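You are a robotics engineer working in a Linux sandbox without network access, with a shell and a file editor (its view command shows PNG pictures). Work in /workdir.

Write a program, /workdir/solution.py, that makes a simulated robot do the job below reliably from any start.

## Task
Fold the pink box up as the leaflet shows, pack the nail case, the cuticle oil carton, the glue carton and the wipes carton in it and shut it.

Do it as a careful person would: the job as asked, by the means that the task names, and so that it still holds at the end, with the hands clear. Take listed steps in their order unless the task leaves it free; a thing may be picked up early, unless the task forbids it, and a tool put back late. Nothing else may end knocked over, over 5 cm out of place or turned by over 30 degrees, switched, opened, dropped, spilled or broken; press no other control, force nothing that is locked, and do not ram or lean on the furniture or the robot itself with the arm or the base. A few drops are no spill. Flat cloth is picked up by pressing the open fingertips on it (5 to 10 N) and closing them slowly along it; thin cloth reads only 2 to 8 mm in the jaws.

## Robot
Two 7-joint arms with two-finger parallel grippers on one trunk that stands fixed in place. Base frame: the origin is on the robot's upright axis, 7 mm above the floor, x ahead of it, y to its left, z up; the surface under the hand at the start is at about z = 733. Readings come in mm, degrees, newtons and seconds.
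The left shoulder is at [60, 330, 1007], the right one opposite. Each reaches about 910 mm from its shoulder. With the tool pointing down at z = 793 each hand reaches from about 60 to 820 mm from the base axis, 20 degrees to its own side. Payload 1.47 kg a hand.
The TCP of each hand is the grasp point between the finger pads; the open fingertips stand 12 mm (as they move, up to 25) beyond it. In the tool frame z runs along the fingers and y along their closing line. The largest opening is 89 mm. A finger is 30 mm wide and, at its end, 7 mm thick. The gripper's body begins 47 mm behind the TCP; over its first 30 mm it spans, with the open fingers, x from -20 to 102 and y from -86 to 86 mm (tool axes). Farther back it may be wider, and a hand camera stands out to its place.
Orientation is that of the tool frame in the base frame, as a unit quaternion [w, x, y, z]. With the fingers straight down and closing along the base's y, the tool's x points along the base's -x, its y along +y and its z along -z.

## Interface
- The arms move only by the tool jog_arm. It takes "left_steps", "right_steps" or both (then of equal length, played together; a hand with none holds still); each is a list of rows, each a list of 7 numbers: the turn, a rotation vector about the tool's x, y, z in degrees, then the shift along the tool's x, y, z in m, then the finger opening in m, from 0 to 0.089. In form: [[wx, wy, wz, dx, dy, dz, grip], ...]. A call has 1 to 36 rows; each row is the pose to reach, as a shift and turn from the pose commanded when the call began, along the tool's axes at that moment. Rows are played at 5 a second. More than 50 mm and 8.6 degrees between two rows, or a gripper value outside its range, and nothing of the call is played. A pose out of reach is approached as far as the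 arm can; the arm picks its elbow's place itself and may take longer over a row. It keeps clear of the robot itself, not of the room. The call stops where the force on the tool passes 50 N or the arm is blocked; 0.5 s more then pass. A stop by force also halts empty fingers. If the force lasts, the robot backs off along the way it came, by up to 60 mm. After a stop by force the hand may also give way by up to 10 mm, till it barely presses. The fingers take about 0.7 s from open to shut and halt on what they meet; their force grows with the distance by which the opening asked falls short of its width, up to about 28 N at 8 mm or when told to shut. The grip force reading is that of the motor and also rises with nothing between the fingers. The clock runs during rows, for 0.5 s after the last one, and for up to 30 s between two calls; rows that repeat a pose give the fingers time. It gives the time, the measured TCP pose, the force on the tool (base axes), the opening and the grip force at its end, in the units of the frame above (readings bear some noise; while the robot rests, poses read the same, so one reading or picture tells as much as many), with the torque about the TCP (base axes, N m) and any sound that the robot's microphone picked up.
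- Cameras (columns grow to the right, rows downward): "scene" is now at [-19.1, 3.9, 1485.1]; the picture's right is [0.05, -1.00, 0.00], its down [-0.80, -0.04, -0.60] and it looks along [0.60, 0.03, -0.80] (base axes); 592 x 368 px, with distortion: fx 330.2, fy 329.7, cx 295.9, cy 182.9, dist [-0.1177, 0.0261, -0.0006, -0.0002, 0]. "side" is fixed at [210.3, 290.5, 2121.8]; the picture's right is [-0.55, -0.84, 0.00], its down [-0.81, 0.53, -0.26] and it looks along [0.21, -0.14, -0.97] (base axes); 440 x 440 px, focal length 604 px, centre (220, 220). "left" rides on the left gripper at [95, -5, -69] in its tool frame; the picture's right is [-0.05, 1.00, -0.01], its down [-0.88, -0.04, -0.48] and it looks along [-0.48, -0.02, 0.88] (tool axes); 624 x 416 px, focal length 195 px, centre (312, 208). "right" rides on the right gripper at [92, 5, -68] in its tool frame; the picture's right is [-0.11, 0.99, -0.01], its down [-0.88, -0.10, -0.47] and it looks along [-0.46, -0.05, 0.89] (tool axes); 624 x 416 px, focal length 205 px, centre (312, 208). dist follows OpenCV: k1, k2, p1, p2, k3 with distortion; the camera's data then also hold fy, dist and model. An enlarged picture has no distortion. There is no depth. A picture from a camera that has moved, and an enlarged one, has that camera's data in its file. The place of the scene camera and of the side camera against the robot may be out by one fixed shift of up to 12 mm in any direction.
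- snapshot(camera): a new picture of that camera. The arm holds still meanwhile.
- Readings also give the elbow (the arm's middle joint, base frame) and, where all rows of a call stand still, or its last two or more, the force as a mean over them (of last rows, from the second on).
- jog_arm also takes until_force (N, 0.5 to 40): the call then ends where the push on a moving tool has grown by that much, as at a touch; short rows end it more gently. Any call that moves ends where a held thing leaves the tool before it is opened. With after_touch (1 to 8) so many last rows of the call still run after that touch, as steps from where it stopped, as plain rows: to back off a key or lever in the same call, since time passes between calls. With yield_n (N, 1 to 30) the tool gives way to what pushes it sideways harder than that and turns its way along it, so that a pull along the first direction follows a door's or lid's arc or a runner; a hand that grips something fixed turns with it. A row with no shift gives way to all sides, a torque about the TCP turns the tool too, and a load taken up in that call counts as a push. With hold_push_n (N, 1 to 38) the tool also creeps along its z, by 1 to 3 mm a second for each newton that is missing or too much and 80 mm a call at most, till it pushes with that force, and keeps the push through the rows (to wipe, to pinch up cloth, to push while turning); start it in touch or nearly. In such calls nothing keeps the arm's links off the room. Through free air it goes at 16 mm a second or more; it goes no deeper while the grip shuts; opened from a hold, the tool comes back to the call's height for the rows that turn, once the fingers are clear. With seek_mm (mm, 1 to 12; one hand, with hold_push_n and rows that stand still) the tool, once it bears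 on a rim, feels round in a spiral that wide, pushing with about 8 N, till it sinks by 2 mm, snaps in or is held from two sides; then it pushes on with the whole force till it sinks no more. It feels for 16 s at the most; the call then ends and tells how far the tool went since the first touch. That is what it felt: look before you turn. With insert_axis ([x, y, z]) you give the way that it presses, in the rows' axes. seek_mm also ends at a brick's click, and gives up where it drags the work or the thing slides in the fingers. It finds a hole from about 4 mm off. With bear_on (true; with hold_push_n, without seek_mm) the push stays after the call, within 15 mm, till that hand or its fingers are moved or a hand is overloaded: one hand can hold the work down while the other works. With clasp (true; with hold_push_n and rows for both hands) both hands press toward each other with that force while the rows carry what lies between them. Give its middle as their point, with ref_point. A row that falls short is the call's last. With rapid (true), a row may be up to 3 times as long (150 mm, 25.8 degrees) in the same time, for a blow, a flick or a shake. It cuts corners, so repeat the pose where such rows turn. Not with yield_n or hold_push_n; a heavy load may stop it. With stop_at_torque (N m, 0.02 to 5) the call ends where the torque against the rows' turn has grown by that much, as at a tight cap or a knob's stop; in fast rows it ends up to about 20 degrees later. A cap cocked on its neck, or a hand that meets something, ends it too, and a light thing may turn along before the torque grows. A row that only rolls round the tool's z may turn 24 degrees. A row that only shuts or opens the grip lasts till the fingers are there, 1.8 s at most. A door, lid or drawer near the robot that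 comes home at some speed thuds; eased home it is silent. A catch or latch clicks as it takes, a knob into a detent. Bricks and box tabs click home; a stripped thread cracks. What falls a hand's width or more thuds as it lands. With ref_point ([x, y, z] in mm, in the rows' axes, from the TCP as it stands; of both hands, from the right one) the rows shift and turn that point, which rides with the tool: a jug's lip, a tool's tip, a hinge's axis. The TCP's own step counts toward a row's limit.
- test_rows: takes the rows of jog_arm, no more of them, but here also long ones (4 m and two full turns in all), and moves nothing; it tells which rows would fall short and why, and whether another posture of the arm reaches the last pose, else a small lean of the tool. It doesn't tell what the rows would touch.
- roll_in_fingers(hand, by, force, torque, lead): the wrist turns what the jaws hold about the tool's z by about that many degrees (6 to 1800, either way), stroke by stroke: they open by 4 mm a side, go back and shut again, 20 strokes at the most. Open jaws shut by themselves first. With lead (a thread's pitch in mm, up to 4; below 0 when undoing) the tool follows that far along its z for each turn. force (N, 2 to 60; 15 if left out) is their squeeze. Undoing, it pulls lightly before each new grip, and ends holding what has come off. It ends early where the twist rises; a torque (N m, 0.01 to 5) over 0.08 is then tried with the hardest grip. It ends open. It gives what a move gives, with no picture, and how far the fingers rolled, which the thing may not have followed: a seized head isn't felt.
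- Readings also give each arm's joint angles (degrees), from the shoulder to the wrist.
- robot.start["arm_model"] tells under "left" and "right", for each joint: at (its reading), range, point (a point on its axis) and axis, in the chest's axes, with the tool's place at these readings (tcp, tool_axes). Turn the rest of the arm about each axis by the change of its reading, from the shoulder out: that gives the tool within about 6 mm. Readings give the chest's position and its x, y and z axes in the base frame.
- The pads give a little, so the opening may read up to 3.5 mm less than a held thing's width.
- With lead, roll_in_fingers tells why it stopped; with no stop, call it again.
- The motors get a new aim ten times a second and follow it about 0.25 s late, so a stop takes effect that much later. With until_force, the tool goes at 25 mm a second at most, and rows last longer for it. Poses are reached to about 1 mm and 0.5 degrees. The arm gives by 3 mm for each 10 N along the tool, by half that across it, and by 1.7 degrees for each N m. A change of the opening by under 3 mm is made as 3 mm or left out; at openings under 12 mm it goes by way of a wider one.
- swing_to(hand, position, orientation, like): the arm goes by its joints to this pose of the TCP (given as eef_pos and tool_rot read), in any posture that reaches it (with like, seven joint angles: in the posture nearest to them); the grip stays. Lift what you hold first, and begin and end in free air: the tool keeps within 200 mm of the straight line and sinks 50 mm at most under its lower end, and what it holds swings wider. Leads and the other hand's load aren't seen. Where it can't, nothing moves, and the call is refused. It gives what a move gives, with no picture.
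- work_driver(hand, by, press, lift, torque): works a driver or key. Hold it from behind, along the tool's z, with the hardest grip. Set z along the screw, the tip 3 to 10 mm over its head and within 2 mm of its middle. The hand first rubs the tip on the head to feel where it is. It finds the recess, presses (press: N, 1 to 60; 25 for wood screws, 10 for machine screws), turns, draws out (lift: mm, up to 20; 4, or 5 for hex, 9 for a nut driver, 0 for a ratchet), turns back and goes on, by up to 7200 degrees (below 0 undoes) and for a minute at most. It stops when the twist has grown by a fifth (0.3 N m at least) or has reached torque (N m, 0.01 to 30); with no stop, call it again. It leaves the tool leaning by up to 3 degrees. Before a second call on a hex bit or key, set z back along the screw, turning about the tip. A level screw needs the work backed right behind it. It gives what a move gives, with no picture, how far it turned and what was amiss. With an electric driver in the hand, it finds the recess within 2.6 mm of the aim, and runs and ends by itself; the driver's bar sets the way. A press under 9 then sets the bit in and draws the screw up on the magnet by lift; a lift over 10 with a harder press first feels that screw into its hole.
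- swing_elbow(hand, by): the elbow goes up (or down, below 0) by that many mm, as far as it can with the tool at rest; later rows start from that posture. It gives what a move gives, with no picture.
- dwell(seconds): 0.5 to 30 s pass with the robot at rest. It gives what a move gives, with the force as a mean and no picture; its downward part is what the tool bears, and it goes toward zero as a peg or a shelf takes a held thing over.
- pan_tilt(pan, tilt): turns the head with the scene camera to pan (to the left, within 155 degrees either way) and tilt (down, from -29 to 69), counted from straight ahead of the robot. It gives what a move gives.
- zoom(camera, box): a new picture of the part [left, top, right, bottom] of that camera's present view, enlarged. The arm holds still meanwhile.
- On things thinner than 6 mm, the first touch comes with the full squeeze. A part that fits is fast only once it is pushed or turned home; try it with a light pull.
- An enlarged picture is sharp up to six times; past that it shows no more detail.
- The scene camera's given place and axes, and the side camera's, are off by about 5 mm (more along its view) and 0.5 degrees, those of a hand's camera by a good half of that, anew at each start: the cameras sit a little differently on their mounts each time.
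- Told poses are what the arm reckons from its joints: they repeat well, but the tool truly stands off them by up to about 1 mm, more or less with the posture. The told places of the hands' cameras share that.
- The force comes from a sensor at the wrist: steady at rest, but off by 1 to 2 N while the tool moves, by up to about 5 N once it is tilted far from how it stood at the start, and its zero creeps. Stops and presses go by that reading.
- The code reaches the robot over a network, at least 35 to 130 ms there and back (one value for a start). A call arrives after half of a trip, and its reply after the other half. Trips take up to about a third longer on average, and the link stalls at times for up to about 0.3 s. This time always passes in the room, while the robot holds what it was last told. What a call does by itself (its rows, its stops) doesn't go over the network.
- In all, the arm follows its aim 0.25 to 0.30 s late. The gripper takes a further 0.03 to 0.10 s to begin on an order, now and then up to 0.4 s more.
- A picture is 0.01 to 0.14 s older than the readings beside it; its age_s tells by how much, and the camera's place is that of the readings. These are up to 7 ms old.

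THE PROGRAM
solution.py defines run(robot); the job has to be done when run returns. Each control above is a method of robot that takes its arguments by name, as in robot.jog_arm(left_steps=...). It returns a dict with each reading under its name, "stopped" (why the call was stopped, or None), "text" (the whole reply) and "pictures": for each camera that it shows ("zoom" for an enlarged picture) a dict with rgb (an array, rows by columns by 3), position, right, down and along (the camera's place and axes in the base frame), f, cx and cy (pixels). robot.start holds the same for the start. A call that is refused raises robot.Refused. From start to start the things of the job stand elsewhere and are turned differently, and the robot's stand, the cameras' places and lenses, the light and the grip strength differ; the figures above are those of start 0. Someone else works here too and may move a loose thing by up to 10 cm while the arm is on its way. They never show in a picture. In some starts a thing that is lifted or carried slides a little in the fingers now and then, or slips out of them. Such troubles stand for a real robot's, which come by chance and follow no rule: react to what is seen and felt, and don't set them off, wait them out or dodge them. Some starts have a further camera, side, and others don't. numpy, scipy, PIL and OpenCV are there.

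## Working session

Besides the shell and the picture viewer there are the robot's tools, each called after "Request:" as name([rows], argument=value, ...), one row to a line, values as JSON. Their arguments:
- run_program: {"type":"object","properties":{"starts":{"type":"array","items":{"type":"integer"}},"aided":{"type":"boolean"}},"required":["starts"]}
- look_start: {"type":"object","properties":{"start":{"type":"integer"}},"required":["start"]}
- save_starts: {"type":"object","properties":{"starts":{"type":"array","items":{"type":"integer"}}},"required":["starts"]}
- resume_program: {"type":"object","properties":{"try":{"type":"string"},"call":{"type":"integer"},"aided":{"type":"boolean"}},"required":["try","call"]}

Start 0 reads:
time_s: 0.0
left_eef_pos: [431.3, 168.5, 1043.5]
left_tool_rot: [0.0, 0.0, 1.0, 0.0]
left_wrist_force: [0.0, 0.0, 0.0]
left_ft_torque: [0.0, 0.0, 0.0]
left_opening: 88.8
left_gripper_force: 0.0
left_joint angles: [51.7, -16.0, -24.7, 119.2, -6.9, 75.5, -150.4]
left_elbow: [56.1, 371.1, 1302.0]
right_eef_pos: [427.5, -176.9, 1065.4]
right_tool_rot: [0.0, 0.0, 1.0, 0.0]
right_wrist_force: [0.0, 0.0, 0.0]
right_ft_torque: [0.0, 0.0, 0.0]
right_opening: 88.8
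right_gripper_force: 0.1
right_joint angles: [65.7, -20.2, -36.0, 116.7, -11.9, 80.1, -146.6]
right_elbow: [63.0, -399.0, 1296.9]
chest position: [-0.1, -0.1, 1007.2]
chest axes: [[1.0, 0.0002, 0.0], [-0.0002, 1.0, 0.0], [0.0, 0.0, 1.0]]
head pan, tilt: [2.7, 53.4]
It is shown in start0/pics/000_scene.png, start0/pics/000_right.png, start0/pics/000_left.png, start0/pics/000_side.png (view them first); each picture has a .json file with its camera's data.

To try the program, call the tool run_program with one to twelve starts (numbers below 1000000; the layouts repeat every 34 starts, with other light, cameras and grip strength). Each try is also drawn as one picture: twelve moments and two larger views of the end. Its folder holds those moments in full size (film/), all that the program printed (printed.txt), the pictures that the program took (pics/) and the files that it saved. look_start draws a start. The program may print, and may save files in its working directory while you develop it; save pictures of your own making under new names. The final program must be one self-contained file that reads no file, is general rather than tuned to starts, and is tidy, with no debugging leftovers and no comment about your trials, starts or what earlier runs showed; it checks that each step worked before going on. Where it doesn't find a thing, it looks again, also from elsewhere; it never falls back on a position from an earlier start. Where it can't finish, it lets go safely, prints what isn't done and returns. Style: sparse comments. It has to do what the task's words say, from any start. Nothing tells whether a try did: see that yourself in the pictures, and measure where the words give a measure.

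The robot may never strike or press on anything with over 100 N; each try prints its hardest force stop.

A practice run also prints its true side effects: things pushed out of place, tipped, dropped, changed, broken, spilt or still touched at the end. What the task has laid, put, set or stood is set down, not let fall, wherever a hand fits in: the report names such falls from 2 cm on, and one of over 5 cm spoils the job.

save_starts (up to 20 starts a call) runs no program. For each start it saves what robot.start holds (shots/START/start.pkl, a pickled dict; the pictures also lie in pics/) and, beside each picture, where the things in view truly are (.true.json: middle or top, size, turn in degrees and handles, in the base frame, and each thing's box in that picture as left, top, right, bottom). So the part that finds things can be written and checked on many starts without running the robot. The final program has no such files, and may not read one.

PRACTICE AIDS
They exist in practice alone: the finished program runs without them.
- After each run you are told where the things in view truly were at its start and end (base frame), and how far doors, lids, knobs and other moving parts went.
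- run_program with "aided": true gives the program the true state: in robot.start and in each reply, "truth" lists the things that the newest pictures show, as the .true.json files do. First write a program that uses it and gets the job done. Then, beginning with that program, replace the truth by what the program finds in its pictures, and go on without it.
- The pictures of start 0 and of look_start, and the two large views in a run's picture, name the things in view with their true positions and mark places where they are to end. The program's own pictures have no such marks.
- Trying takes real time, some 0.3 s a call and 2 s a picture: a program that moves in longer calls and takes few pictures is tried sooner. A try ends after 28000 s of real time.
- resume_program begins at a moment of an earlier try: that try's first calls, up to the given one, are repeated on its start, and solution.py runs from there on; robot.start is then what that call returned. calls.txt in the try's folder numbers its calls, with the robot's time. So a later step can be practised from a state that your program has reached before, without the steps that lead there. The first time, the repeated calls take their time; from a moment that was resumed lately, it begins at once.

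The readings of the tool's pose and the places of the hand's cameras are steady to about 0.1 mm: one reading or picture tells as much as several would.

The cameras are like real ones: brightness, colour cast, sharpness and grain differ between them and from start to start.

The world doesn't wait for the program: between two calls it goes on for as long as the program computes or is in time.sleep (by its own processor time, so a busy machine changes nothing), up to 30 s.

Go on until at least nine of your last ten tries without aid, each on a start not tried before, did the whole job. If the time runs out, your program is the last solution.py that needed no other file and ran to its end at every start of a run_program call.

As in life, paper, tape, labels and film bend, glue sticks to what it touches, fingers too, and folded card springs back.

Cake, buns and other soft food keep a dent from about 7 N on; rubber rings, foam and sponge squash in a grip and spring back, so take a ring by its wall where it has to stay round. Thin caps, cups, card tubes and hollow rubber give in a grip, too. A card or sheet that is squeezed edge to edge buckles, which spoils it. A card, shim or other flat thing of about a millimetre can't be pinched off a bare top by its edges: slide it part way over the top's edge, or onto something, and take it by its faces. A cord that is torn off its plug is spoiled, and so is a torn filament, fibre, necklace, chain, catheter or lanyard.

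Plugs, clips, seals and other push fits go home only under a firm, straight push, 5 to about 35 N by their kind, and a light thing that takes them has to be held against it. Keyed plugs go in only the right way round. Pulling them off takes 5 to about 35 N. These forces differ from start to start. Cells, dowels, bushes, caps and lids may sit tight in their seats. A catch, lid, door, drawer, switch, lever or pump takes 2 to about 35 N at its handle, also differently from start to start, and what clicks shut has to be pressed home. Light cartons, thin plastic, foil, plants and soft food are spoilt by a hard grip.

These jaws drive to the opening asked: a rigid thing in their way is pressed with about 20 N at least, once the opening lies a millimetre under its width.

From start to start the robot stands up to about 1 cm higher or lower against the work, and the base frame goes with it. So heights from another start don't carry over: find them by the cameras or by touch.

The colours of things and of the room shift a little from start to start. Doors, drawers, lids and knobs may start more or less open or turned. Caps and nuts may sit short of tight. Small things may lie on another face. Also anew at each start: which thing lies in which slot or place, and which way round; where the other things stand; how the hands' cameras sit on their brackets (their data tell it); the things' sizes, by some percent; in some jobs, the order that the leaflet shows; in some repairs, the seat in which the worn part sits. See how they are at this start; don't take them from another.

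```bash
cd /workdir; ls -laR . | head -50; cat start0/pics/*.json; nproc; free -g; python3 -c "import sys,cv2,numpy,scipy;print(sys.version,cv2.__version__,numpy.__version__,scipy.__version__)"; pip list 2>/dev/null
```

```text
.:
total 16
drwxr-xr-x  4 agent agent 4096 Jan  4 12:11 .
drwxr-xr-x 22 root  root  4096 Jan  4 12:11 ..
drwxr-xr-x  2 agent agent 4096 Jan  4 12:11 pics
drwxr-xr-x  3 agent agent 4096 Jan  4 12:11 start0

./pics:
total 8
drwxr-xr-x 2 agent agent 4096 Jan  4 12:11 .
drwxr-xr-x 4 agent agent 4096 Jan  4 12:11 ..

./start0:
total 12
drwxr-xr-x 3 agent agent 4096 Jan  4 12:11 .
drwxr-xr-x 4 agent agent 4096 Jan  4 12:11 ..
drwxr-xr-x 2 agent agent 4096 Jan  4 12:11 pics

./start0/pics:
total 1456
drwxr-xr-x 2 agent agent   4096 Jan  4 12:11 .
drwxr-xr-x 3 agent agent   4096 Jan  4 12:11 ..
-rw-r--r-- 1 agent agent    197 Jan  1  1970 000_left.json
-rw-r--r-- 1 agent agent 335732 Jan  1  1970 000_left.png
-rw-r--r-- 1 agent agent    198 Jan  1  1970 000_right.json
-rw-r--r-- 1 agent agent 471084 Jan  1  1970 000_right.png
-rw-r--r-- 1 agent agent    274 Jan  1  1970 000_scene.json
-rw-r--r-- 1 agent agent 308307 Jan  1  1970 000_scene.png
-rw-r--r-- 1 agent agent    197 Jan  1  1970 000_side.json
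-rw-r--r-- 1 agent agent 342166 Jan  1  1970 000_side.png
{"position": [337.2, 164.2, 1112.2], "right": [0.0482, 0.9988, 0.0057], "down": [0.8774, -0.0451, 0.4776], "along": [0.4773, -0.0179, -0.8785], "f": 195.0, "cx": 312.0, "cy": 208.0, "age_s": 0.041}{"position": [335.7, -171.6, 1133.5], "right": [0.1128, 0.9936, 0.0057], "down": [0.8783, -0.1025, 0.4671], "along": [0.4647, -0.0477, -0.8842], "f": 205.1, "cx": 312.0, "cy": 208.0, "age_s": 0.024}{"position": [-19.1, 3.9, 1485.1], "right": [0.0467, -0.9989, 0.0], "down": [-0.8018, -0.0375, -0.5965], "along": [0.5958, 0.0278, -0.8026], "f": 330.2, "cx": 295.9, "cy": 182.9, "fy": 329.7, "dist": [-0.1177, 0.0261, -0.0006, -0.0002, 0], "model": "radial", "age_s": 0.031}{"position": [210.3, 290.5, 2121.8], "right": [-0.5454, -0.8382, 0.0], "down": [-0.8102, 0.5272, -0.2564], "along": [0.2149, -0.1398, -0.9666], "f": 604.4, "cx": 220.0, "cy": 220.0, "age_s": 0.062}2
               total        used        free      shared  buff/cache   available
Mem:               3           0           3           0           0           3
Swap:              0           0           0
3.13.15 (main, Aug  5 2026, 12:25:43) [GCC 15.3.0] 4.12.0 2.3.5 1.16.1
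```

View /workdir/start0/pics/000_scene.png

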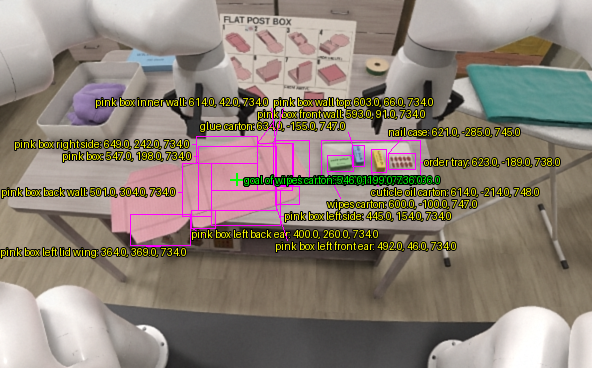

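View /workdir/start0/pics/000_right.png

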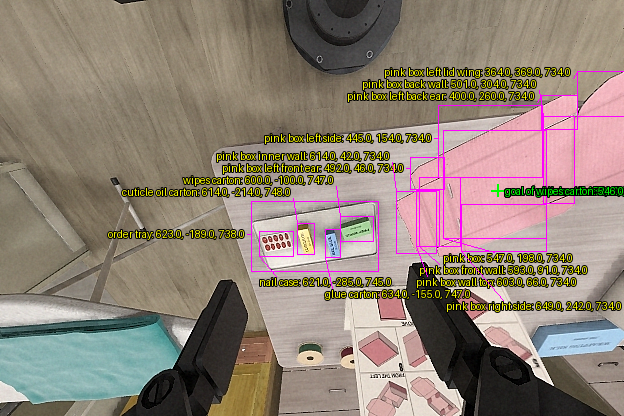

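View /workdir/start0/pics/000_left.png

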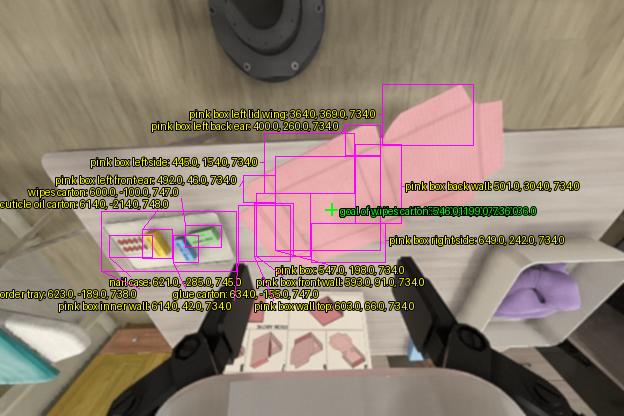

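View /workdir/start0/pics/000_side.png

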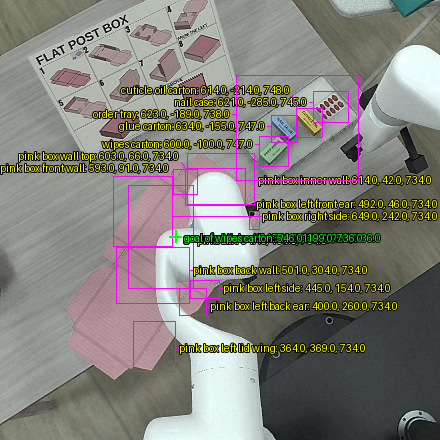

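Request:
save_starts(starts=[0,1,2,3,4,5,6,7,8,9,10,11,12,13,14,15,16,17,18,19])

```text
shots/0: start.pkl, pics/000_scene.true.json, pics/000_right.true.json, pics/000_left.true.json, pics/000_side.true.json
shots/1: start.pkl, pics/000_scene.true.json, pics/000_right.true.json, pics/000_left.true.json, pics/000_side.true.json
shots/2: start.pkl, pics/000_scene.true.json, pics/000_right.true.json, pics/000_left.true.json, pics/000_side.true.json
shots/3: start.pkl, pics/000_scene.true.json, pics/000_right.true.json, pics/000_left.true.json, pics/000_side.true.json
shots/4: start.pkl, pics/000_scene.true.json, pics/000_right.true.json, pics/000_left.true.json, pics/000_side.true.json
shots/5: start.pkl, pics/000_scene.true.json, pics/000_right.true.json, pics/000_left.true.json, pics/000_side.true.json
shots/6: start.pkl, pics/000_scene.true.json, pics/000_right.true.json, pics/000_left.true.json, pics/000_side.true.json
shots/7: start.pkl, pics/000_scene.true.json, pics/000_right.true.json, pics/000_left.true.json, pics/000_side.true.json
shots/8: start.pkl, pics/000_scene.true.json, pics/000_right.true.json, pics/000_left.true.json, pics/000_side.true.json
shots/9: start.pkl, pics/000_scene.true.json, pics/000_right.true.json, pics/000_left.true.json, pics/000_side.true.json
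shots/10: start.pkl, pics/000_scene.true.json, pics/000_right.true.json, pics/000_left.true.json, pics/000_side.true.json
shots/11: start.pkl, pics/000_scene.true.json, pics/000_right.true.json, pics/000_left.true.json, pics/000_side.true.json
shots/12: start.pkl, pics/000_scene.true.json, pics/000_right.true.json, pics/000_left.true.json, pics/000_side.true.json
shots/13: start.pkl, pics/000_scene.true.json, pics/000_right.true.json, pics/000_left.true.json, pics/000_side.true.json
shots/14: start.pkl, pics/000_scene.true.json, pics/000_right.true.json, pics/000_left.true.json, pics/000_side.true.json
shots/15: start.pkl, pics/000_scene.true.json, pics/000_right.true.json, pics/000_left.true.json, pics/000_side.true.json
shots/16: start.pkl, pics/000_scene.true.json, pics/000_right.true.json, pics/000_left.true.json, pics/000_side.true.json
shots/17: start.pkl, pics/000_scene.true.json, pics/000_right.true.json, pics/000_left.true.json, pics/000_side.true.json
shots/18: start.pkl, pics/000_scene.true.json, pics/000_right.true.json, pics/000_left.true.json, pics/000_side.true.json
shots/19: start.pkl, pics/000_scene.true.json, pics/000_right.true.json, pics/000_left.true.json, pics/000_side.true.json
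```

```bash
cd /workdir; ls shots/0 shots/0/pics; cat shots/0/pics/000_scene.true.json; echo; cat shots/0/pics/000_left.true.json; echo; python3 -c "
import pickle
s=pickle.load(open('shots/0/start.pkl','rb'))
for k,v in s.items():
    if k=='pictures':
        for c,p in v.items(): print(c,{a:(b.shape if a=='rgb' else b) for a,b in p.items()})
    else: print(repr(k),v)
"
```

```text
shots/0:
pics
start.pkl

shots/0/pics:
000_left.json
000_left.png
000_left.true.json
000_right.json
000_right.png
000_right.true.json
000_scene.json
000_scene.png
000_scene.true.json
000_side.json
000_side.png
000_side.true.json
{"time_s": 0.0, "things": [{"name": "pink box", "centre": [547.0, 198.0, 734.0], "size": [173.0, 183.0, 3.0], "yaw": 23.0, "tilt": 0, "foot_top_z": [733.0, 736.0], "box": [198, 146, 276, 210]}, {"name": "nail case", "centre": [621.0, -285.0, 745.0], "size": [48.0, 70.0, 17.0], "yaw": 5.0, "tilt": 0, "foot_top_z": [737.0, 754.0], "box": [388, 153, 415, 169]}, {"name": "pink box inside", "top": [546.0, 199.0, 736.0], "size": [146.0, 146.0], "yaw": 23.0}, {"name": "cuticle oil carton", "centre": [614.0, -214.0, 748.0], "size": [67.0, 24.0, 23.0], "yaw": -174.0, "tilt": 0, "foot_top_z": [737.0, 760.0], "box": [371, 149, 386, 172]}, {"name": "glue carton", "centre": [634.0, -155.0, 747.0], "size": [67.0, 22.0, 19.0], "yaw": -172.0, "tilt": 0, "foot_top_z": [737.0, 756.0], "box": [352, 145, 364, 166]}, {"name": "wipes carton", "centre": [600.0, -100.0, 747.0], "size": [65.0, 34.0, 19.0], "yaw": -77.0, "tilt": 0, "foot_top_z": [737.0, 757.0], "box": [327, 155, 353, 171]}, {"name": "pink box left side", "centre": [445.0, 154.0, 734.0], "moves": "turns", "axis": [-0.39, 0.92, 0.0], "pivot": [467.0, 164.0, 734.0], "now": 0.0, "shut_open": [90.0, 0.0], "box": [211, 190, 280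, 225]}, {"name": "pink box left back ear", "centre": [400.0, 260.0, 734.0], "handles": [[401.0, 283.0, 734.0]], "moves": "turns", "axis": [0.92, 0.39, 0.0], "pivot": [410.0, 235.0, 734.0], "now": 0.0, "shut_open": [90.0, 0.0], "box": [191, 210, 215, 228]}, {"name": "pink box left front ear", "centre": [492.0, 46.0, 734.0], "handles": [[510.0, 29.0, 734.0]], "moves": "turns", "axis": [-0.92, -0.39, 0.0], "pivot": [480.0, 73.0, 734.0], "now": -0.0, "shut_open": [90.0, 0.0], "box": [275, 186, 299, 204]}, {"name": "pink box back wall", "centre": [501.0, 304.0, 734.0], "moves": "turns", "axis": [0.92, 0.39, 0.0], "pivot": [511.0, 282.0, 734.0], "now": -0.0, "shut_open": [90.0, 0.0], "box": [182, 163, 211, 216]}, {"name": "pink box front wall", "centre": [593.0, 91.0, 734.0], "moves": "turns", "axis": [-0.92, -0.39, 0.0], "pivot": [583.0, 114.0, 734.0], "now": -0.0, "shut_open": [90.0, 0.0], "box": [257, 143, 292, 190]}, {"name": "pink box wall top", "centre": [603.0, 66.0, 734.0], "moves": "turns", "axis": [-0.92, -0.39, 0.0], "pivot": [602.0, 70.0, 734.0], "now": -0.0, "shut_open": [90.0, 0.0], "box": [273, 143, 293, 185]}, {"name": "pink box left lid wing", "centre": [364.0, 369.0, 734.0], "handles": [[347.0, 374.0, 734.0]], "moves": "turns", "axis": [-0.39, 0.92, 0.0], "pivot": [382.0, 373.0, 734.0], "now": 0.0, "shut_open": [90.0, 0.0], "box": [130, 214, 190, 245]}, {"name": "pink box inner wall", "centre": [614.0, 42.0, 734.0], "handles": [[620.0, 27.0, 734.0]], "moves": "turns", "axis": [-0.92, -0.39, 0.0], "pivot": [605.0, 63.0, 734.0], "now": 0.0, "shut_open": [90.0, 0.0], "box": [275, 140, 309, 184]}, {"name": "order tray", "centre": [623.0, -189.0, 738.0], "size": [278.0, 148.0, 9.0], "yaw": 94.0, "tilt": 0, "foot_top_z": [733.0, 742.0], "box": [321, 140, 420, 182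]}, {"name": "pink box right side", "centre": [649.0, 242.0, 734.0], "moves": "turns", "axis": [0.39, -0.92, 0.0], "pivot": [626.0, 232.0, 734.0], "now": -0.0, "shut_open": [90.0, 0.0], "box": [196, 136, 257, 163]}]}
{"time_s": 0.0, "things": [{"name": "pink box", "centre": [547.0, 198.0, 734.0], "size": [173.0, 183.0, 3.0], "yaw": 23.0, "tilt": 0, "foot_top_z": [733.0, 736.0], "box": [275, 156, 380, 250]}, {"name": "nail case", "centre": [621.0, -285.0, 745.0], "size": [48.0, 70.0, 17.0], "yaw": 5.0, "tilt": 0, "foot_top_z": [737.0, 754.0], "box": [109, 235, 152, 257]}, {"name": "pink box inside", "top": [546.0, 199.0, 736.0], "size": [146.0, 146.0], "yaw": 23.0}, {"name": "cuticle oil carton", "centre": [614.0, -214.0, 748.0], "size": [67.0, 24.0, 23.0], "yaw": -174.0, "tilt": 0, "foot_top_z": [737.0, 760.0], "box": [142, 229, 172, 258]}, {"name": "glue carton", "centre": [634.0, -155.0, 747.0], "size": [67.0, 22.0, 19.0], "yaw": -172.0, "tilt": 0, "foot_top_z": [737.0, 756.0], "box": [173, 235, 198, 262]}, {"name": "wipes carton", "centre": [600.0, -100.0, 747.0], "size": [65.0, 34.0, 19.0], "yaw": -77.0, "tilt": 0, "foot_top_z": [737.0, 757.0], "box": [185, 225, 221, 247]}, {"name": "pink box left side", "centre": [445.0, 154.0, 734.0], "moves": "turns", "axis": [-0.39, 0.92, 0.0], "pivot": [467.0, 164.0, 734.0], "now": 0.0, "shut_open": [90.0, 0.0], "box": [264, 133, 354, 193]}, {"name": "pink box left back ear", "centre": [400.0, 260.0, 734.0], "handles": [[401.0, 283.0, 734.0]], "moves": "turns", "axis": [0.92, 0.39, 0.0], "pivot": [410.0, 235.0, 734.0], "now": 0.0, "shut_open": [90.0, 0.0], "box": [345, 125, 380, 155]}, {"name": "pink box left front ear", "centre": [492.0, 46.0, 734.0], "handles": [[510.0, 29.0, 734.0]], "moves": "turns", "axis": [-0.92, -0.39, 0.0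], "pivot": [480.0, 73.0, 734.0], "now": -0.0, "shut_open": [90.0, 0.0], "box": [243, 175, 275, 202]}, {"name": "pink box back wall", "centre": [501.0, 304.0, 734.0], "moves": "turns", "axis": [0.92, 0.39, 0.0], "pivot": [511.0, 282.0, 734.0], "now": -0.0, "shut_open": [90.0, 0.0], "box": [355, 144, 401, 223]}, {"name": "pink box front wall", "centre": [593.0, 91.0, 734.0], "moves": "turns", "axis": [-0.92, -0.39, 0.0], "pivot": [583.0, 114.0, 734.0], "now": -0.0, "shut_open": [90.0, 0.0], "box": [256, 193, 310, 256]}, {"name": "pink box wall top", "centre": [603.0, 66.0, 734.0], "moves": "turns", "axis": [-0.92, -0.39, 0.0], "pivot": [602.0, 70.0, 734.0], "now": -0.0, "shut_open": [90.0, 0.0], "box": [254, 203, 293, 256]}, {"name": "pink box left lid wing", "centre": [364.0, 369.0, 734.0], "handles": [[347.0, 374.0, 734.0]], "moves": "turns", "axis": [-0.39, 0.92, 0.0], "pivot": [382.0, 373.0, 734.0], "now": 0.0, "shut_open": [90.0, 0.0], "box": [382, 84, 473, 145]}, {"name": "pink box inner wall", "centre": [614.0, 42.0, 734.0], "handles": [[620.0, 27.0, 734.0]], "moves": "turns", "axis": [-0.92, -0.39, 0.0], "pivot": [605.0, 63.0, 734.0], "now": 0.0, "shut_open": [90.0, 0.0], "box": [238, 205, 290, 261]}, {"name": "order tray", "centre": [623.0, -189.0, 738.0], "size": [278.0, 148.0, 9.0], "yaw": 94.0, "tilt": 0, "foot_top_z": [733.0, 742.0], "box": [101, 211, 236, 271]}, {"name": "pink box right side", "centre": [649.0, 242.0, 734.0], "moves": "turns", "axis": [0.39, -0.92, 0.0], "pivot": [626.0, 232.0, 734.0], "now": -0.0, "shut_open": [90.0, 0.0], "box": [311, 223, 385, 262]}]}
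'stopped' None
'text' time_s: 0.0
left_eef_pos: [431.3, 168.5, 1043.5]
left_tool_rot: [0.0, 0.0, 1.0, 0.0]
left_wrist_force: [0.0, 0.0, 0.0]
left_ft_torque: [0.0, 0.0, 0.0]
left_opening: 88.8
left_gripper_force: 0.0
left_joint angles: [51.7, -16.0, -24.7, 119.2, -6.9, 75.5, -150.4]
left_elbow: [56.1, 371.1, 1302.0]
right_eef_pos: [427.5, -176.9, 1065.4]
right_tool_rot: [0.0, 0.0, 1.0, 0.0]
right_wrist_force: [0.0, 0.0, 0.0]
right_ft_torque: [0.0, 0.0, 0.0]
right_opening: 88.8
right_gripper_force: 0.1
right_joint angles: [65.7, -20.2, -36.0, 116.7, -11.9, 80.1, -146.6]
right_elbow: [63.0, -399.0, 1296.9]
chest position: [-0.1, -0.1, 1007.2]
chest axes: [[1.0, 0.0002, 0.0], [-0.0002, 1.0, 0.0], [0.0, 0.0, 1.0]]
head pan, tilt: [2.7, 53.4]
'time_s' 0.0
'left_eef_pos' [431.3, 168.5, 1043.5]
'left_tool_rot' [0.0, 0.0, 1.0, 0.0]
'left_wrist_force' [0.0, 0.0, 0.0]
'left_ft_torque' [0.0, 0.0, 0.0]
'left_opening' 88.8
'left_gripper_force' 0.0
'left_joint angles' [51.7, -16.0, -24.7, 119.2, -6.9, 75.5, -150.4]
'left_elbow' [56.1, 371.1, 1302.0]
'right_eef_pos' [427.5, -176.9, 1065.4]
'right_tool_rot' [0.0, 0.0, 1.0, 0.0]
'right_wrist_force' [0.0, 0.0, 0.0]
'right_ft_torque' [0.0, 0.0, 0.0]
'right_opening' 88.8
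'right_gripper_force' 0.1
'right_joint angles' [65.7, -20.2, -36.0, 116.7, -11.9, 80.1, -146.6]
'right_elbow' [63.0, -399.0, 1296.9]
'chest position' [-0.1, -0.1, 1007.2]
'chest axes' [[1.0, 0.0002, 0.0], [-0.0002, 1.0, 0.0], [0.0, 0.0, 1.0]]
'head pan, tilt' [2.7, 53.4]
scene {'position': array([ -19.1,    3.9, 1485.1]), 'right': array([ 0.0467, -0.9989,  0.    ]), 'down': array([-0.8018, -0.0375, -0.5965]), 'along': array([ 0.5958,  0.0278, -0.8026]), 'f': 330.2, 'cx': 295.9, 'cy': 182.9, 'fy': 329.7, 'dist': array([-0.1177,  0.0261, -0.0006, -0.0002,  0.    ]), 'model': 'radial', 'age_s': 0.031, 'rgb': (368, 592, 3)}
right {'position': array([ 335.7, -171.6, 1133.5]), 'right': array([0.1128, 0.9936, 0.0057]), 'down': array([ 0.8783, -0.1025,  0.4671]), 'along': array([ 0.4647, -0.0477, -0.8842]), 'f': 205.1, 'cx': 312.0, 'cy': 208.0, 'age_s': 0.024, 'rgb': (416, 624, 3)}
left {'position': array([ 337.2,  164.2, 1112.2]), 'right': array([0.0482, 0.9988, 0.0057]), 'down': array([ 0.8774, -0.0451,  0.4776]), 'along': array([ 0.4773, -0.0179, -0.8785]), 'f': 195.0, 'cx': 312.0, 'cy': 208.0, 'age_s': 0.041, 'rgb': (416, 624, 3)}
side {'position': array([ 210.3,  290.5, 2121.8]), 'right': array([-0.5454, -0.8382,  0.    ]), 'down': array([-0.8102,  0.5272, -0.2564]), 'along': array([ 0.2149, -0.1398, -0.9666]), 'f': 604.4, 'cx': 220.0, 'cy': 220.0, 'age_s': 0.062, 'rgb': (440, 440, 3)}
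'arm_model' {'left': {'at': [51.75, -15.98, -24.74, 119.23, -6.86, 75.49, -150.4], 'range': [[-175.0, 175.0], [-116.0, 118.0], [-175.0, 175.0], [-3.0, 181.0], [-175.0, 175.0], [-95.0, 178.0], [-175.0, 175.0]], 'point': [[60.0, 330.0, 0.0], [60.0, 330.0, 0.0], [10.1, 393.4, 281.7], [55.7, 371.0, 294.8], [365.4, 205.8, 283.3], [365.4, 205.8, 283.3], [431.4, 168.3, 186.2]], 'axis': [[0.0, 0.0, -1.0], [0.7853, 0.6191, 0.0], [0.1705, -0.2162, -0.9613], [0.4641, 0.8783, -0.1152], [-0.8418, 0.4778, 0.2512], [0.4937, 0.8697, 0.0003], [0.0004, -0.0006, 1.0]], 'slides': [False, False, False, False, False, False, False], 'tcp': [431.4, 168.4, 36.4], 'tool_axes': [[-1.0, -0.0003, 0.0004], [-0.0003, 1.0, 0.0006], [-0.0004, 0.0006, -1.0]]}, 'right': {'at': [65.65, -20.19, -36.01, 116.72, -11.88, 80.11, -146.6], 'range': [[-175.0, 175.0], [-116.0, 118.0], [-175.0, 175.0], [-3.0, 181.0], [-175.0, 175.0], [-95.0, 178.0], [-175.0, 175.0]], 'point': [[60.0, -330.0, 0.0], [60.0, -330.0, 0.0], [18.3, -422.1, 275.0], [62.9, -398.6, 289.7], [364.1, -218.8, 305.2], [364.1, -218.8, 305.2], [427.5, -177.0, 208.1]], 'axis': [[0.0, 0.0, 1.0], [-0.911, 0.4123, 0.0], [-0.1423, -0.3145, 0.9385], [-0.5094, 0.8363, 0.203], [0.822, 0.5426, -0.1727], [-0.5509, 0.8346, 0.0002], [-0.0009, -0.0003, -1.0]], 'slides': [False, False, False, False, False, False, False], 'tcp': [427.3, -177.0, 58.3], 'tool_axes': [[-1.0, -0.0006, 0.0009], [-0.0006, 1.0, -0.0003], [-0.0009, -0.0003, -1.0]]}}
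```

```bash
cd /workdir; mkdir -p dev v; cat > dev/mont.py <<'E'
import sys,cv2,numpy as np
def mont(files,out,cols=3,scale=1.0,labels=None):
    ims=[cv2.imread(f) if isinstance(f,str) else f for f in files]
    h=max(i.shape[0] for i in ims);w=max(i.shape[1] for i in ims)
    rows=(len(ims)+cols-1)//cols
    M=np.zeros((rows*h,cols*w,3),np.uint8)
    for k,i in enumerate(ims):
        r,c=divmod(k,cols);M[r*h:r*h+i.shape[0],c*w:c*w+i.shape[1]]=i
        l=labels[k] if labels else (files[k][-28:] if isinstance(files[k],str) else str(k))
        cv2.putText(M,l,(c*w+4,r*h+16),0,0.5,(0,255,255),1)
    if scale!=1: M=cv2.resize(M,None,fx=scale,fy=scale,interpolation=cv2.INTER_AREA if scale<1 else cv2.INTER_CUBIC)
    cv2.imwrite(out,M)
if __name__=='__main__':
    mont(sys.argv[4:],sys.argv[1],int(sys.argv[2]),float(sys.argv[3]))
E
python3 dev/mont.py v/a.png 3 1 $(for i in 0 1 2 3 4 5 6 7 8 9 10 11; do echo shots/$i/pics/000_scene.png; done)
```

```text
(no output)
```

View /workdir/v/a.png

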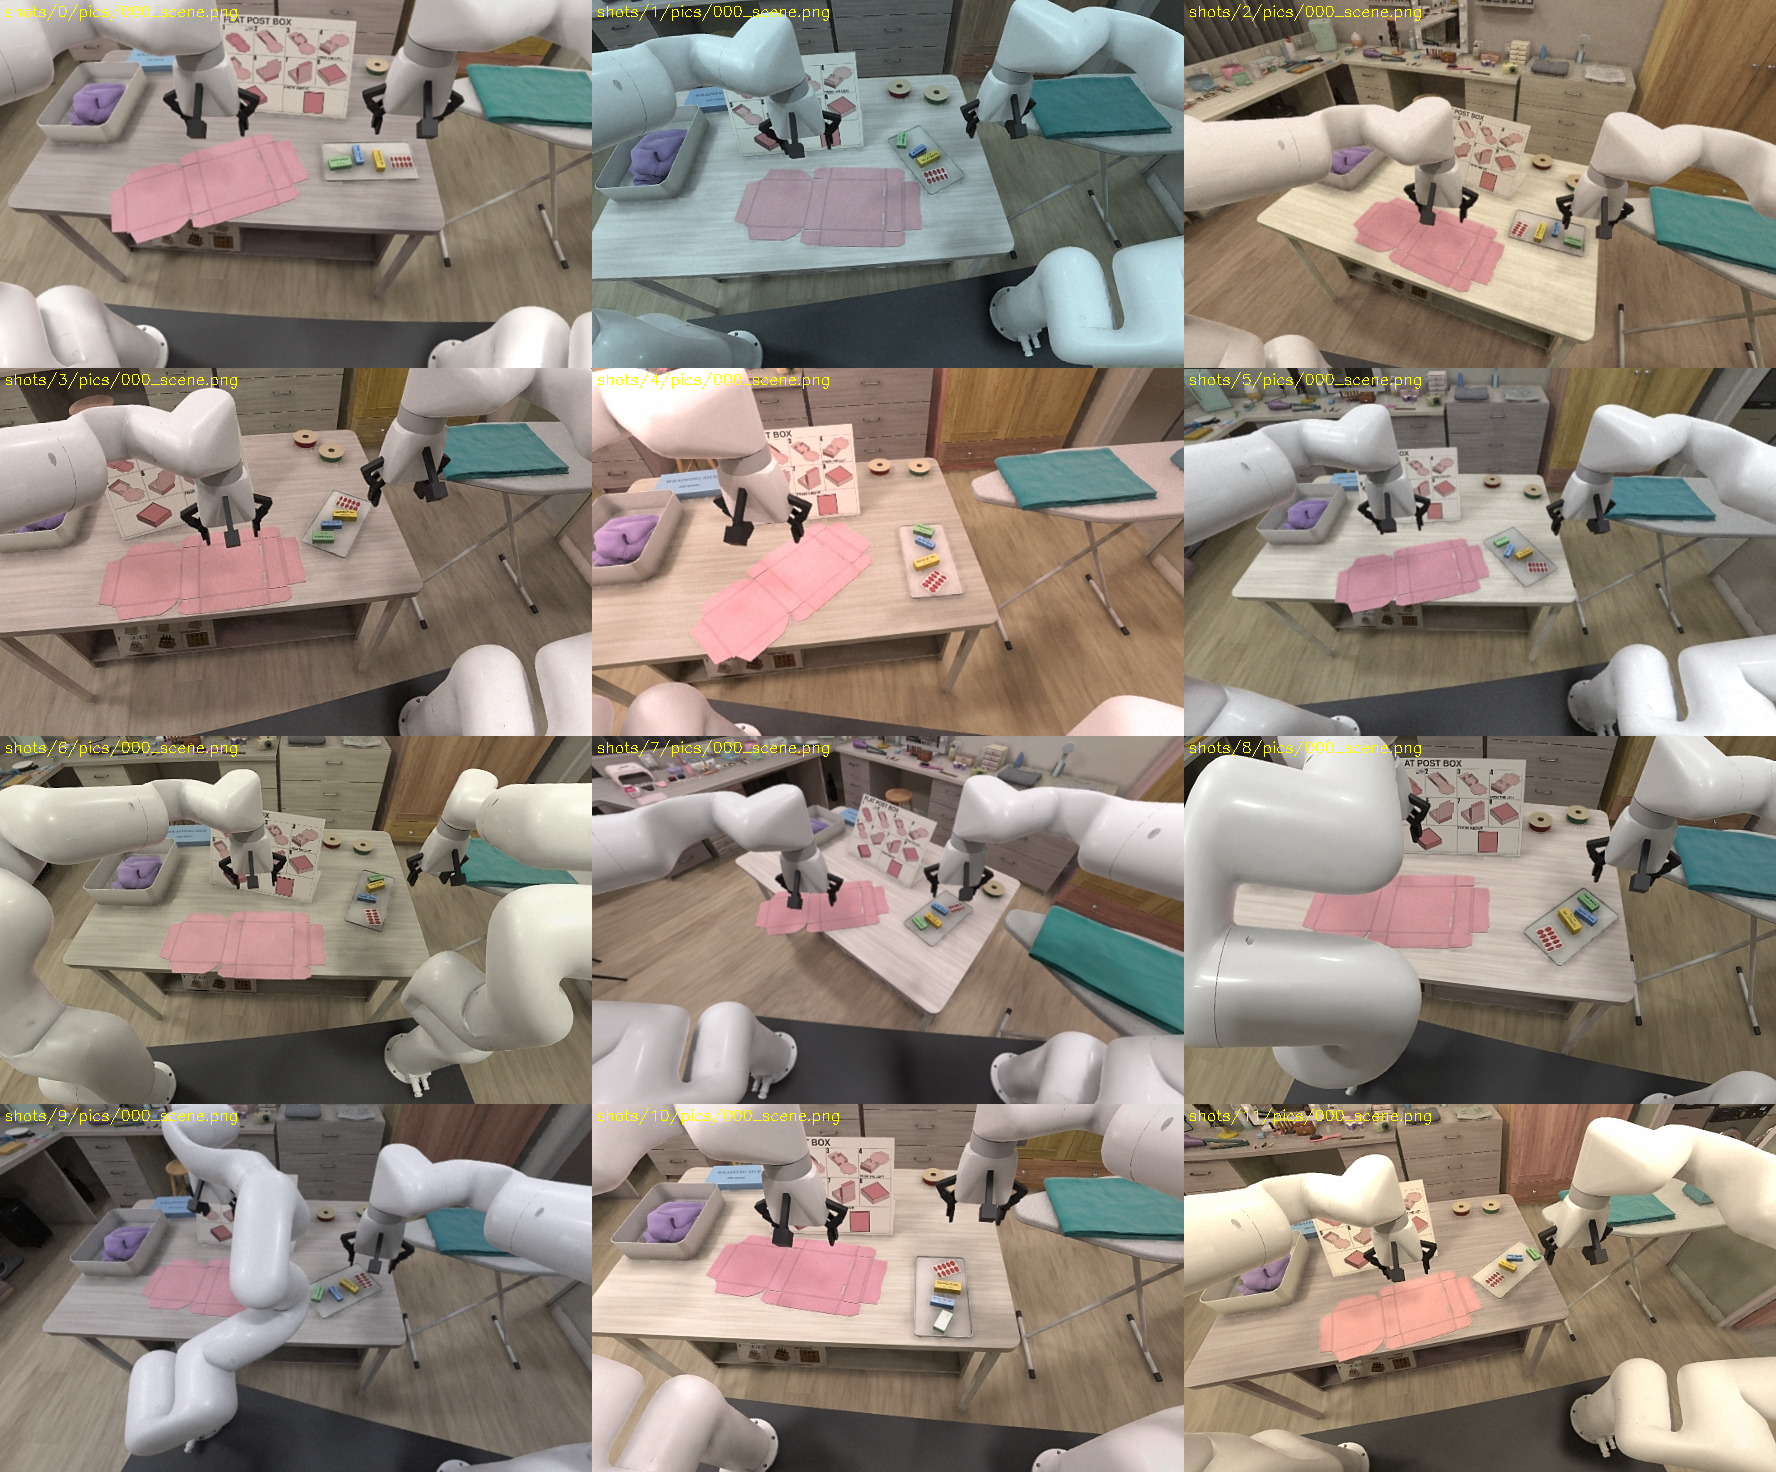

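Request:
save_starts(starts=[20,21,22,23,24,25,26,27,28,29,30,31,32,33])

```text
shots/20: start.pkl, pics/000_scene.true.json, pics/000_right.true.json, pics/000_left.true.json, pics/000_side.true.json
shots/21: start.pkl, pics/000_scene.true.json, pics/000_right.true.json, pics/000_left.true.json, pics/000_side.true.json
shots/22: start.pkl, pics/000_scene.true.json, pics/000_right.true.json, pics/000_left.true.json, pics/000_side.true.json
shots/23: start.pkl, pics/000_scene.true.json, pics/000_right.true.json, pics/000_left.true.json, pics/000_side.true.json
shots/24: start.pkl, pics/000_scene.true.json, pics/000_right.true.json, pics/000_left.true.json, pics/000_side.true.json
shots/25: start.pkl, pics/000_scene.true.json, pics/000_right.true.json, pics/000_left.true.json, pics/000_side.true.json
shots/26: start.pkl, pics/000_scene.true.json, pics/000_right.true.json, pics/000_left.true.json, pics/000_side.true.json
shots/27: start.pkl, pics/000_scene.true.json, pics/000_right.true.json, pics/000_left.true.json, pics/000_side.true.json
shots/28: start.pkl, pics/000_scene.true.json, pics/000_right.true.json, pics/000_left.true.json, pics/000_side.true.json
shots/29: start.pkl, pics/000_scene.true.json, pics/000_right.true.json, pics/000_left.true.json, pics/000_side.true.json
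shots/30: start.pkl, pics/000_scene.true.json, pics/000_right.true.json, pics/000_left.true.json, pics/000_side.true.json
shots/31: start.pkl, pics/000_scene.true.json, pics/000_right.true.json, pics/000_left.true.json, pics/000_side.true.json
shots/32: start.pkl, pics/000_scene.true.json, pics/000_right.true.json, pics/000_left.true.json, pics/000_side.true.json
shots/33: start.pkl, pics/000_scene.true.json, pics/000_right.true.json, pics/000_left.true.json, pics/000_side.true.json
```

```bash
cd /workdir; cat > dev/tr.py <<'E'
import json,glob,pickle,numpy as np
def truth(i):
    T={}
    for f in glob.glob(f'/workdir/shots/{i}/pics/*.true.json'):
        for t in json.load(open(f))['things']: T[t['name']]=t
    return T
if __name__=='__main__':
    names=set()
    for i in range(34):
        T=truth(i); s=pickle.load(open(f'/workdir/shots/{i}/start.pkl','rb')); names|=set(T)
        b=T['pink box'];t=T['order tray']
        print(i,[int(x) for x in b['centre']],b['size'][:2],b['yaw'],'tray',[int(x) for x in t['centre'][:2]],t['yaw'],'side' in s['pictures'],np.round(s['left_joint angles']).astype(int),np.round(s['right_joint angles']).astype(int))
    print(names)
E
python3 dev/tr.py
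```

```text
0 [547, 198, 734] [173.0, 183.0] 23.0 tray [623, -189] 94.0 True [  52  -16  -25  119   -7   76 -150] [  66  -20  -36  117  -12   80 -147]
1 [430, 24, 738] [173.0, 183.0] -10.0 tray [571, -219] 22.0 True [  24   -4    5  118    0   66 -150] [  73  -44  -55  130  -36   81 -146]
2 [546, 213, 736] [173.0, 183.0] -15.0 tray [656, -138] -101.0 True [  51  -15  -24  122   -6   71 -150] [ 100  -28  -68  119  -27   74 -138]Traceback (most recent call last):
  File "/workdir/dev/tr.py", line 11, in <module>
    b=T['pink box'];t=T['order tray']
                      ~^^^^^^^^^^^^^^
KeyError: 'order tray'
```

```bash
cd /workdir; sed -i "s/t=T\['order tray'\]/t=T.get('order tray',{'centre':[0,0],'yaw':0})/" dev/tr.py; python3 dev/tr.py; python3 - <<'E'
import sys; sys.path.insert(0,'/workdir/dev')
from tr import *
for i in range(34):
    T=truth(i)
    print(i,*[(n[:4],[int(x) for x in T[n]['size']],int(T[n]['yaw']),T[n]['tilt']) for n in ['nail case','cuticle oil carton','glue carton','wipes carton'] if n in T])
E
```

```text
0 [547, 198, 734] [173.0, 183.0] 23.0 tray [623, -189] 94.0 True [  52  -16  -25  119   -7   76 -150] [  66  -20  -36  117  -12   80 -147]
1 [430, 24, 738] [173.0, 183.0] -10.0 tray [571, -219] 22.0 True [  24   -4    5  118    0   66 -150] [  73  -44  -55  130  -36   81 -146]
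2 [546, 213, 736] [173.0, 183.0] -15.0 tray [656, -138] -101.0 True [  51  -15  -24  122   -6   71 -150] [ 100  -28  -68  119  -27   74 -138]
3 [567, 3, 732] [173.0, 183.0] -4.0 tray [0, 0] 0 True [  28   11   14  102   -3   68 -138] [  68  -43  -48  123  -30   89 -151]
4 [566, 308, 743] [173.0, 183.0] 55.0 tray [0, 0] 0 True [  64  -39  -36  124  -22   90 -145] [-11   8 -24  97   3  75 144]
5 [580, 64, 749] [173.0, 183.0] 6.0 tray [605, -265] 25.0 True [  22    0    5  103    0   77 -153] [  69  -41  -49  124  -30   86 -150]
6 [469, 17, 739] [173.0, 183.0] -8.0 tray [628, -396] -29.0 True [  11   15   26   97   -7   69 -141] [-61 -15  41 125  11  67 155]
7 [645, 252, 747] [173.0, 183.0] 14.0 tray [610, -163] 137.0 True [  69  -36  -41  128  -23   81 -142] [  57  -10  -27  114   -5   76 -149]
8 [480, 343, 741] [173.0, 183.0] 13.0 tray [528, -90] -37.0 True [-67 -40  48 120  28  90 152] [  54  -10  -25  116   -4   73 -149]
9 [499, 432, 734] [173.0, 183.0] 11.0 tray [587, 51] 135.0 True [  58   65 -117  101   58  108  126] [  26    6   13  101   -2   72 -141]
10 [560, 289, 737] [173.0, 183.0] -4.0 tray [516, -78] -177.0 True [  91  -44  -52  123  -33   88 -130] [  23    1    4  102    0   77 -153]
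11 [520, 112, 747] [173.0, 183.0] 9.0 tray [0, 0] 0 True [  30   -5    0  116    0   70 -150] [  63  -44  -36  127  -24   91 -145]
12 [612, 276, 751] [173.0, 183.0] -8.0 tray [554, -92] -147.0 True [  72  -28  -41  120  -18   83 -143] [  66  -19  -35  114  -11   82 -147]
13 [625, 159, 745] [173.0, 183.0] -35.0 tray [619, -146] -161.0 True [  44  -24  -10  120   -4   83 -144] [ 122  -43  -87  104  -43   82 -136]
14 [434, 197, 750] [173.0, 183.0] 23.0 tray [0, 0] 0 True [  43  -20   -8  120   -3   80 -144] [-39 -15  -6 114  -2  82 136]
15 [530, 107, 732] [173.0, 183.0] 23.0 tray [0, 0] 0 True [  16    3   16  104   -1   73 -149] [-62  -9  43 106   6  80 159]
16 [533, 101, 735] [173.0, 183.0] 6.0 tray [0, 0] 0 True [  48  -12  -21  124   -5   67 -151] [  87  -43  -59  126  -36   82 -137]
17 [478, 92, 738] [173.0, 183.0] -19.0 tray [0, 0] 0 True [  25   -5    5  113    0   72 -150] [  64  -32  -38  127  -19   80 -145]
18 [581, 257, 736] [173.0, 183.0] 21.0 tray [660, -42] -178.0 True [  81  -46  -60  129  -39   81 -142] [  67  -14  -38  124   -9   68 -147]
19 [593, 138, 747] [173.0, 183.0] 47.0 tray [520, -239] 82.0 True [  24   -2    8  110    0   72 -148] [  64  -33  -36  123  -19   85 -146]
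20 [474, 237, 746] [173.0, 183.0] 11.0 tray [0, 0] 0 True [  70  -32  -40  122  -20   84 -143] [  58  -26  -21  120   -9   84 -140]
21 [437, 252, 738] [173.0, 183.0] -6.0 tray [550, -40] -133.0 True [  74  -21  -48  114  -15   81 -149] [  34   -6   -5  118   -1   68 -151]
22 [513, 364, 740] [173.0, 183.0] -17.0 tray [545, 22] 151.0 True [  90  -48  -65  113  -42   91 -147] [  32    6    6   98   -1   76 -142]
23 [449, 251, 748] [173.0, 183.0] -18.0 tray [0, 0] 0 True [  45  -10  -28  121   -5   68 -161] [ -46   33   70   91  -31   79 -152]
24 [473, 345, 735] [173.0, 183.0] 25.0 tray [0, 0] 0 True [-87 -23  65 118  22  73 150] [-43 -16  12 119   3  76 148]
25 [544, 410, 733] [173.0, 183.0] -8.0 tray [0, 0] 0 True [-66 -20  53 126  18  68 159] [  27   -4    4  109    0   75 -149]
26 [503, 307, 745] [173.0, 183.0] -4.0 tray [523, -86] 11.0 True [  63  -40  -36  126  -22   88 -145] [  54  -10  -25  116   -4   73 -149]
27 [508, 245, 751] [173.0, 183.0] -152.0 tray [561, -195] -7.0 True [  49  -13  -23  125   -5   68 -151] [ 114  -50  -80  102  -49   89 -140]
28 [531, 277, 738] [173.0, 183.0] 25.0 tray [528, -147] -100.0 True [  83  -31  -47  116  -22   86 -139] [  54  -18  -16  117   -5   81 -140]
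29 [415, 320, 738] [173.0, 183.0] 9.0 tray [567, -70] 143.0 True [  70  -45  -39  125  -26   92 -141] [  66  -15  -36  117   -9   76 -147]
30 [526, 77, 742] [173.0, 183.0] -6.0 tray [642, -213] 8.0 True [  36  -10    4  112    1   78 -141] [  86  -42  -58  124  -35   83 -138]
31 [596, 153, 742] [173.0, 183.0] 0.0 tray [669, -198] -120.0 True [  34   -6   -5  117   -1   69 -151] [  85  -24  -64  122  -23   70 -149]
32 [513, 246, 737] [173.0, 183.0] 7.0 tray [589, -65] 178.0 True [  26  -24  -13  128   -5   75 -165] [  26   -2    6  114    0   68 -148]
33 [443, 281, 742] [173.0, 183.0] 9.0 tray [0, 0] 0 True [  84  -46  -61  127  -40   81 -140] [  34   -6   -5  117   -1   70 -150]
{'cuticle oil carton', 'pink box left side', 'pink box right lid wing', 'pink box lid', 'wipes carton', 'pink box back wall', 'pink box left lid wing', 'pink box left back ear', 'pink box lid flap', 'nail case', 'pink box inside', 'pink box wall top', 'pink box', 'order tray', 'pink box right back ear', 'pink box right front ear', 'glue carton', 'pink box inner wall', 'pink box front wall', 'pink box right side', 'pink box left front ear'}
0 ('nail', [48, 70, 17], 5, 0) ('cuti', [67, 24, 23], -174, 0) ('glue', [67, 22, 19], -172, 0) ('wipe', [65, 34, 19], -77, 0)
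1 ('nail', [53, 78, 17], -170, 0) ('cuti', [77, 28, 23], 112, 0) ('glue', [62, 21, 19], 121, 0) ('wipe', [60, 32, 18], 165, 0)
2 ('nail', [47, 69, 18], -112, 0) ('cuti', [75, 27, 23], -15, 0) ('glue', [62, 21, 19], -12, 0) ('wipe', [57, 31, 19], -103, 0)
3 ('nail', [54, 80, 18], -41, 0) ('cuti', [74, 27, 24], -106, 0) ('glue', [62, 21, 19], -102, 0) ('wipe', [63, 34, 18], 76, 0)
4 ('nail', [52, 77, 19], -124, 0) ('cuti', [76, 27, 24], -61, 0) ('glue', [63, 21, 19], 64, 0) ('wipe', [64, 34, 19], -106, 0)
5 ('nail', [52, 77, 19], 173, 0) ('cuti', [68, 25, 24], 113, 0) ('glue', [62, 21, 20], -34, 0) ('wipe', [56, 30, 19], -68, 0)
6 ('nail', [51, 75, 18], -93, 0) ('cuti', [72, 26, 26], -76, 0) ('glue', [70, 23, 19], 71, 0) ('wipe', [59, 32, 18], -80, 0)
7 ('nail', [47, 70, 18], -154, 0) ('cuti', [72, 26, 26], 45, 0) ('glue', [70, 23, 20], 49, 0) ('wipe', [61, 32, 17], 37, 0)
8 ('nail', [54, 79, 18], 126, 0) ('cuti', [78, 28, 26], 40, 0) ('glue', [65, 22, 20], 57, 0) ('wipe', [62, 33, 17], -133, 0)
9 ('nail', [53, 78, 19], 129, 0) ('cuti', [71, 26, 22], -120, 0) ('glue', [64, 21, 19], -134, 0) ('wipe', [61, 32, 19], 179, 0)
10 ('nail', [54, 80, 19], 28, 0) ('cuti', [76, 27, 23], -94, 0) ('glue', [66, 22, 20], -99, 0) ('wipe', [60, 32, 18], 156, 0)
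11 ('nail', [52, 76, 18], -146, 0) ('cuti', [70, 25, 23], 46, 0) ('glue', [66, 22, 19], -102, 0) ('wipe', [63, 34, 17], 16, 0)
12 ('nail', [52, 76, 18], 32, 0) ('cuti', [73, 26, 23], -63, 0) ('glue', [63, 21, 19], -90, 0) ('wipe', [61, 32, 18], -55, 0)
13 ('nail', [55, 81, 18], 5, 0) ('cuti', [68, 24, 23], -60, 0) ('glue', [65, 22, 19], 80, 0) ('wipe', [59, 32, 18], 133, 0)
14 ('nail', [50, 74, 17], 143, 0) ('cuti', [77, 28, 25], -135, 0) ('glue', [65, 22, 19], 35, 0) ('wipe', [64, 34, 19], -146, 0)
15 ('nail', [48, 71, 18], 141, 0) ('cuti', [69, 25, 24], 11, 0) ('glue', [66, 22, 21], -173, 0) ('wipe', [59, 32, 18], 166, 0)
16 ('nail', [51, 75, 19], -162, 0) ('cuti', [76, 28, 25], 113, 0) ('glue', [61, 20, 19], -66, 0) ('wipe', [58, 31, 18], -39, 0)
17 ('nail', [51, 75, 19], -105, 0) ('cuti', [73, 26, 22], -119, 0) ('glue', [68, 23, 18], -116, 0) ('wipe', [63, 34, 19], -120, 0)
18 ('nail', [52, 76, 17], 145, 0) ('cuti', [73, 26, 24], -100, 0) ('glue', [66, 22, 19], -68, 0) ('wipe', [64, 34, 19], -91, 0)
19 ('nail', [47, 69, 19], 13, 0) ('cuti', [72, 26, 25], -175, 0) ('glue', [71, 24, 21], 46, 0) ('wipe', [56, 30, 18], -174, 0)
20 ('nail', [49, 72, 19], -58, 0) ('cuti', [72, 26, 23], -66, 0) ('glue', [62, 21, 19], 166, 0) ('wipe', [62, 33, 17], -36, 0)
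21 ('nail', [55, 81, 18], 31, 0) ('cuti', [75, 27, 26], 132, 0) ('glue', [67, 22, 20], -64, 0) ('wipe', [61, 32, 18], 122, 0)
22 ('nail', [55, 80, 18], -26, 0) ('cuti', [76, 28, 25], 73, 0) ('glue', [61, 20, 20], -147, 0) ('wipe', [64, 34, 18], -124, 0)
23 ('nail', [52, 77, 18], -6, 0) ('cuti', [67, 24, 24], -100, 0) ('glue', [69, 23, 21], 68, 0) ('wipe', [62, 33, 19], -99, 0)
24 ('nail', [55, 81, 18], 88, 0) ('cuti', [72, 26, 23], -175, 0) ('glue', [62, 21, 19], -172, 0) ('wipe', [64, 34, 17], -15, 0)
25 ('nail', [55, 80, 18], 180, 0) ('cuti', [72, 26, 25], -64, 0) ('glue', [67, 22, 20], -134, 0) ('wipe', [57, 30, 18], 122, 0)
26 ('nail', [50, 73, 18], 70, 0) ('cuti', [77, 28, 24], -61, 0) ('glue', [68, 23, 21], 82, 0) ('wipe', [65, 35, 18], -168, 0)
27 ('nail', [54, 79, 19], 128, 0) ('cuti', [74, 27, 24], 85, 0) ('glue', [67, 22, 21], 57, 0) ('wipe', [64, 34, 18], 75, 0)
28 ('nail', [55, 81, 19], 78, 0) ('cuti', [67, 24, 24], 157, 0) ('glue', [71, 24, 22], 155, 0) ('wipe', [61, 33, 17], 160, 0)
29 ('nail', [48, 70, 18], 132, 0) ('cuti', [76, 27, 22], 52, 0) ('glue', [64, 21, 21], 30, 0) ('wipe', [64, 34, 19], 72, 0)
30 ('nail', [50, 74, 19], -135, 0) ('cuti', [73, 26, 24], 93, 0) ('glue', [64, 21, 21], 85, 0) ('wipe', [60, 32, 18], 78, 0)
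31 ('nail', [49, 72, 18], 67, 0) ('cuti', [68, 25, 23], 125, 0) ('glue', [70, 23, 20], -37, 0) ('wipe', [58, 31, 17], 94, 0)
32 ('nail', [47, 69, 17], -49, 0) ('cuti', [73, 26, 24], 99, 0) ('glue', [68, 23, 19], -79, 0) ('wipe', [56, 30, 17], -25, 0)
33 ('nail', [51, 75, 17], 25, 0) ('cuti', [78, 28, 25], -73, 0) ('glue', [70, 23, 20], 134, 0) ('wipe', [59, 32, 18], 16, 0)
```

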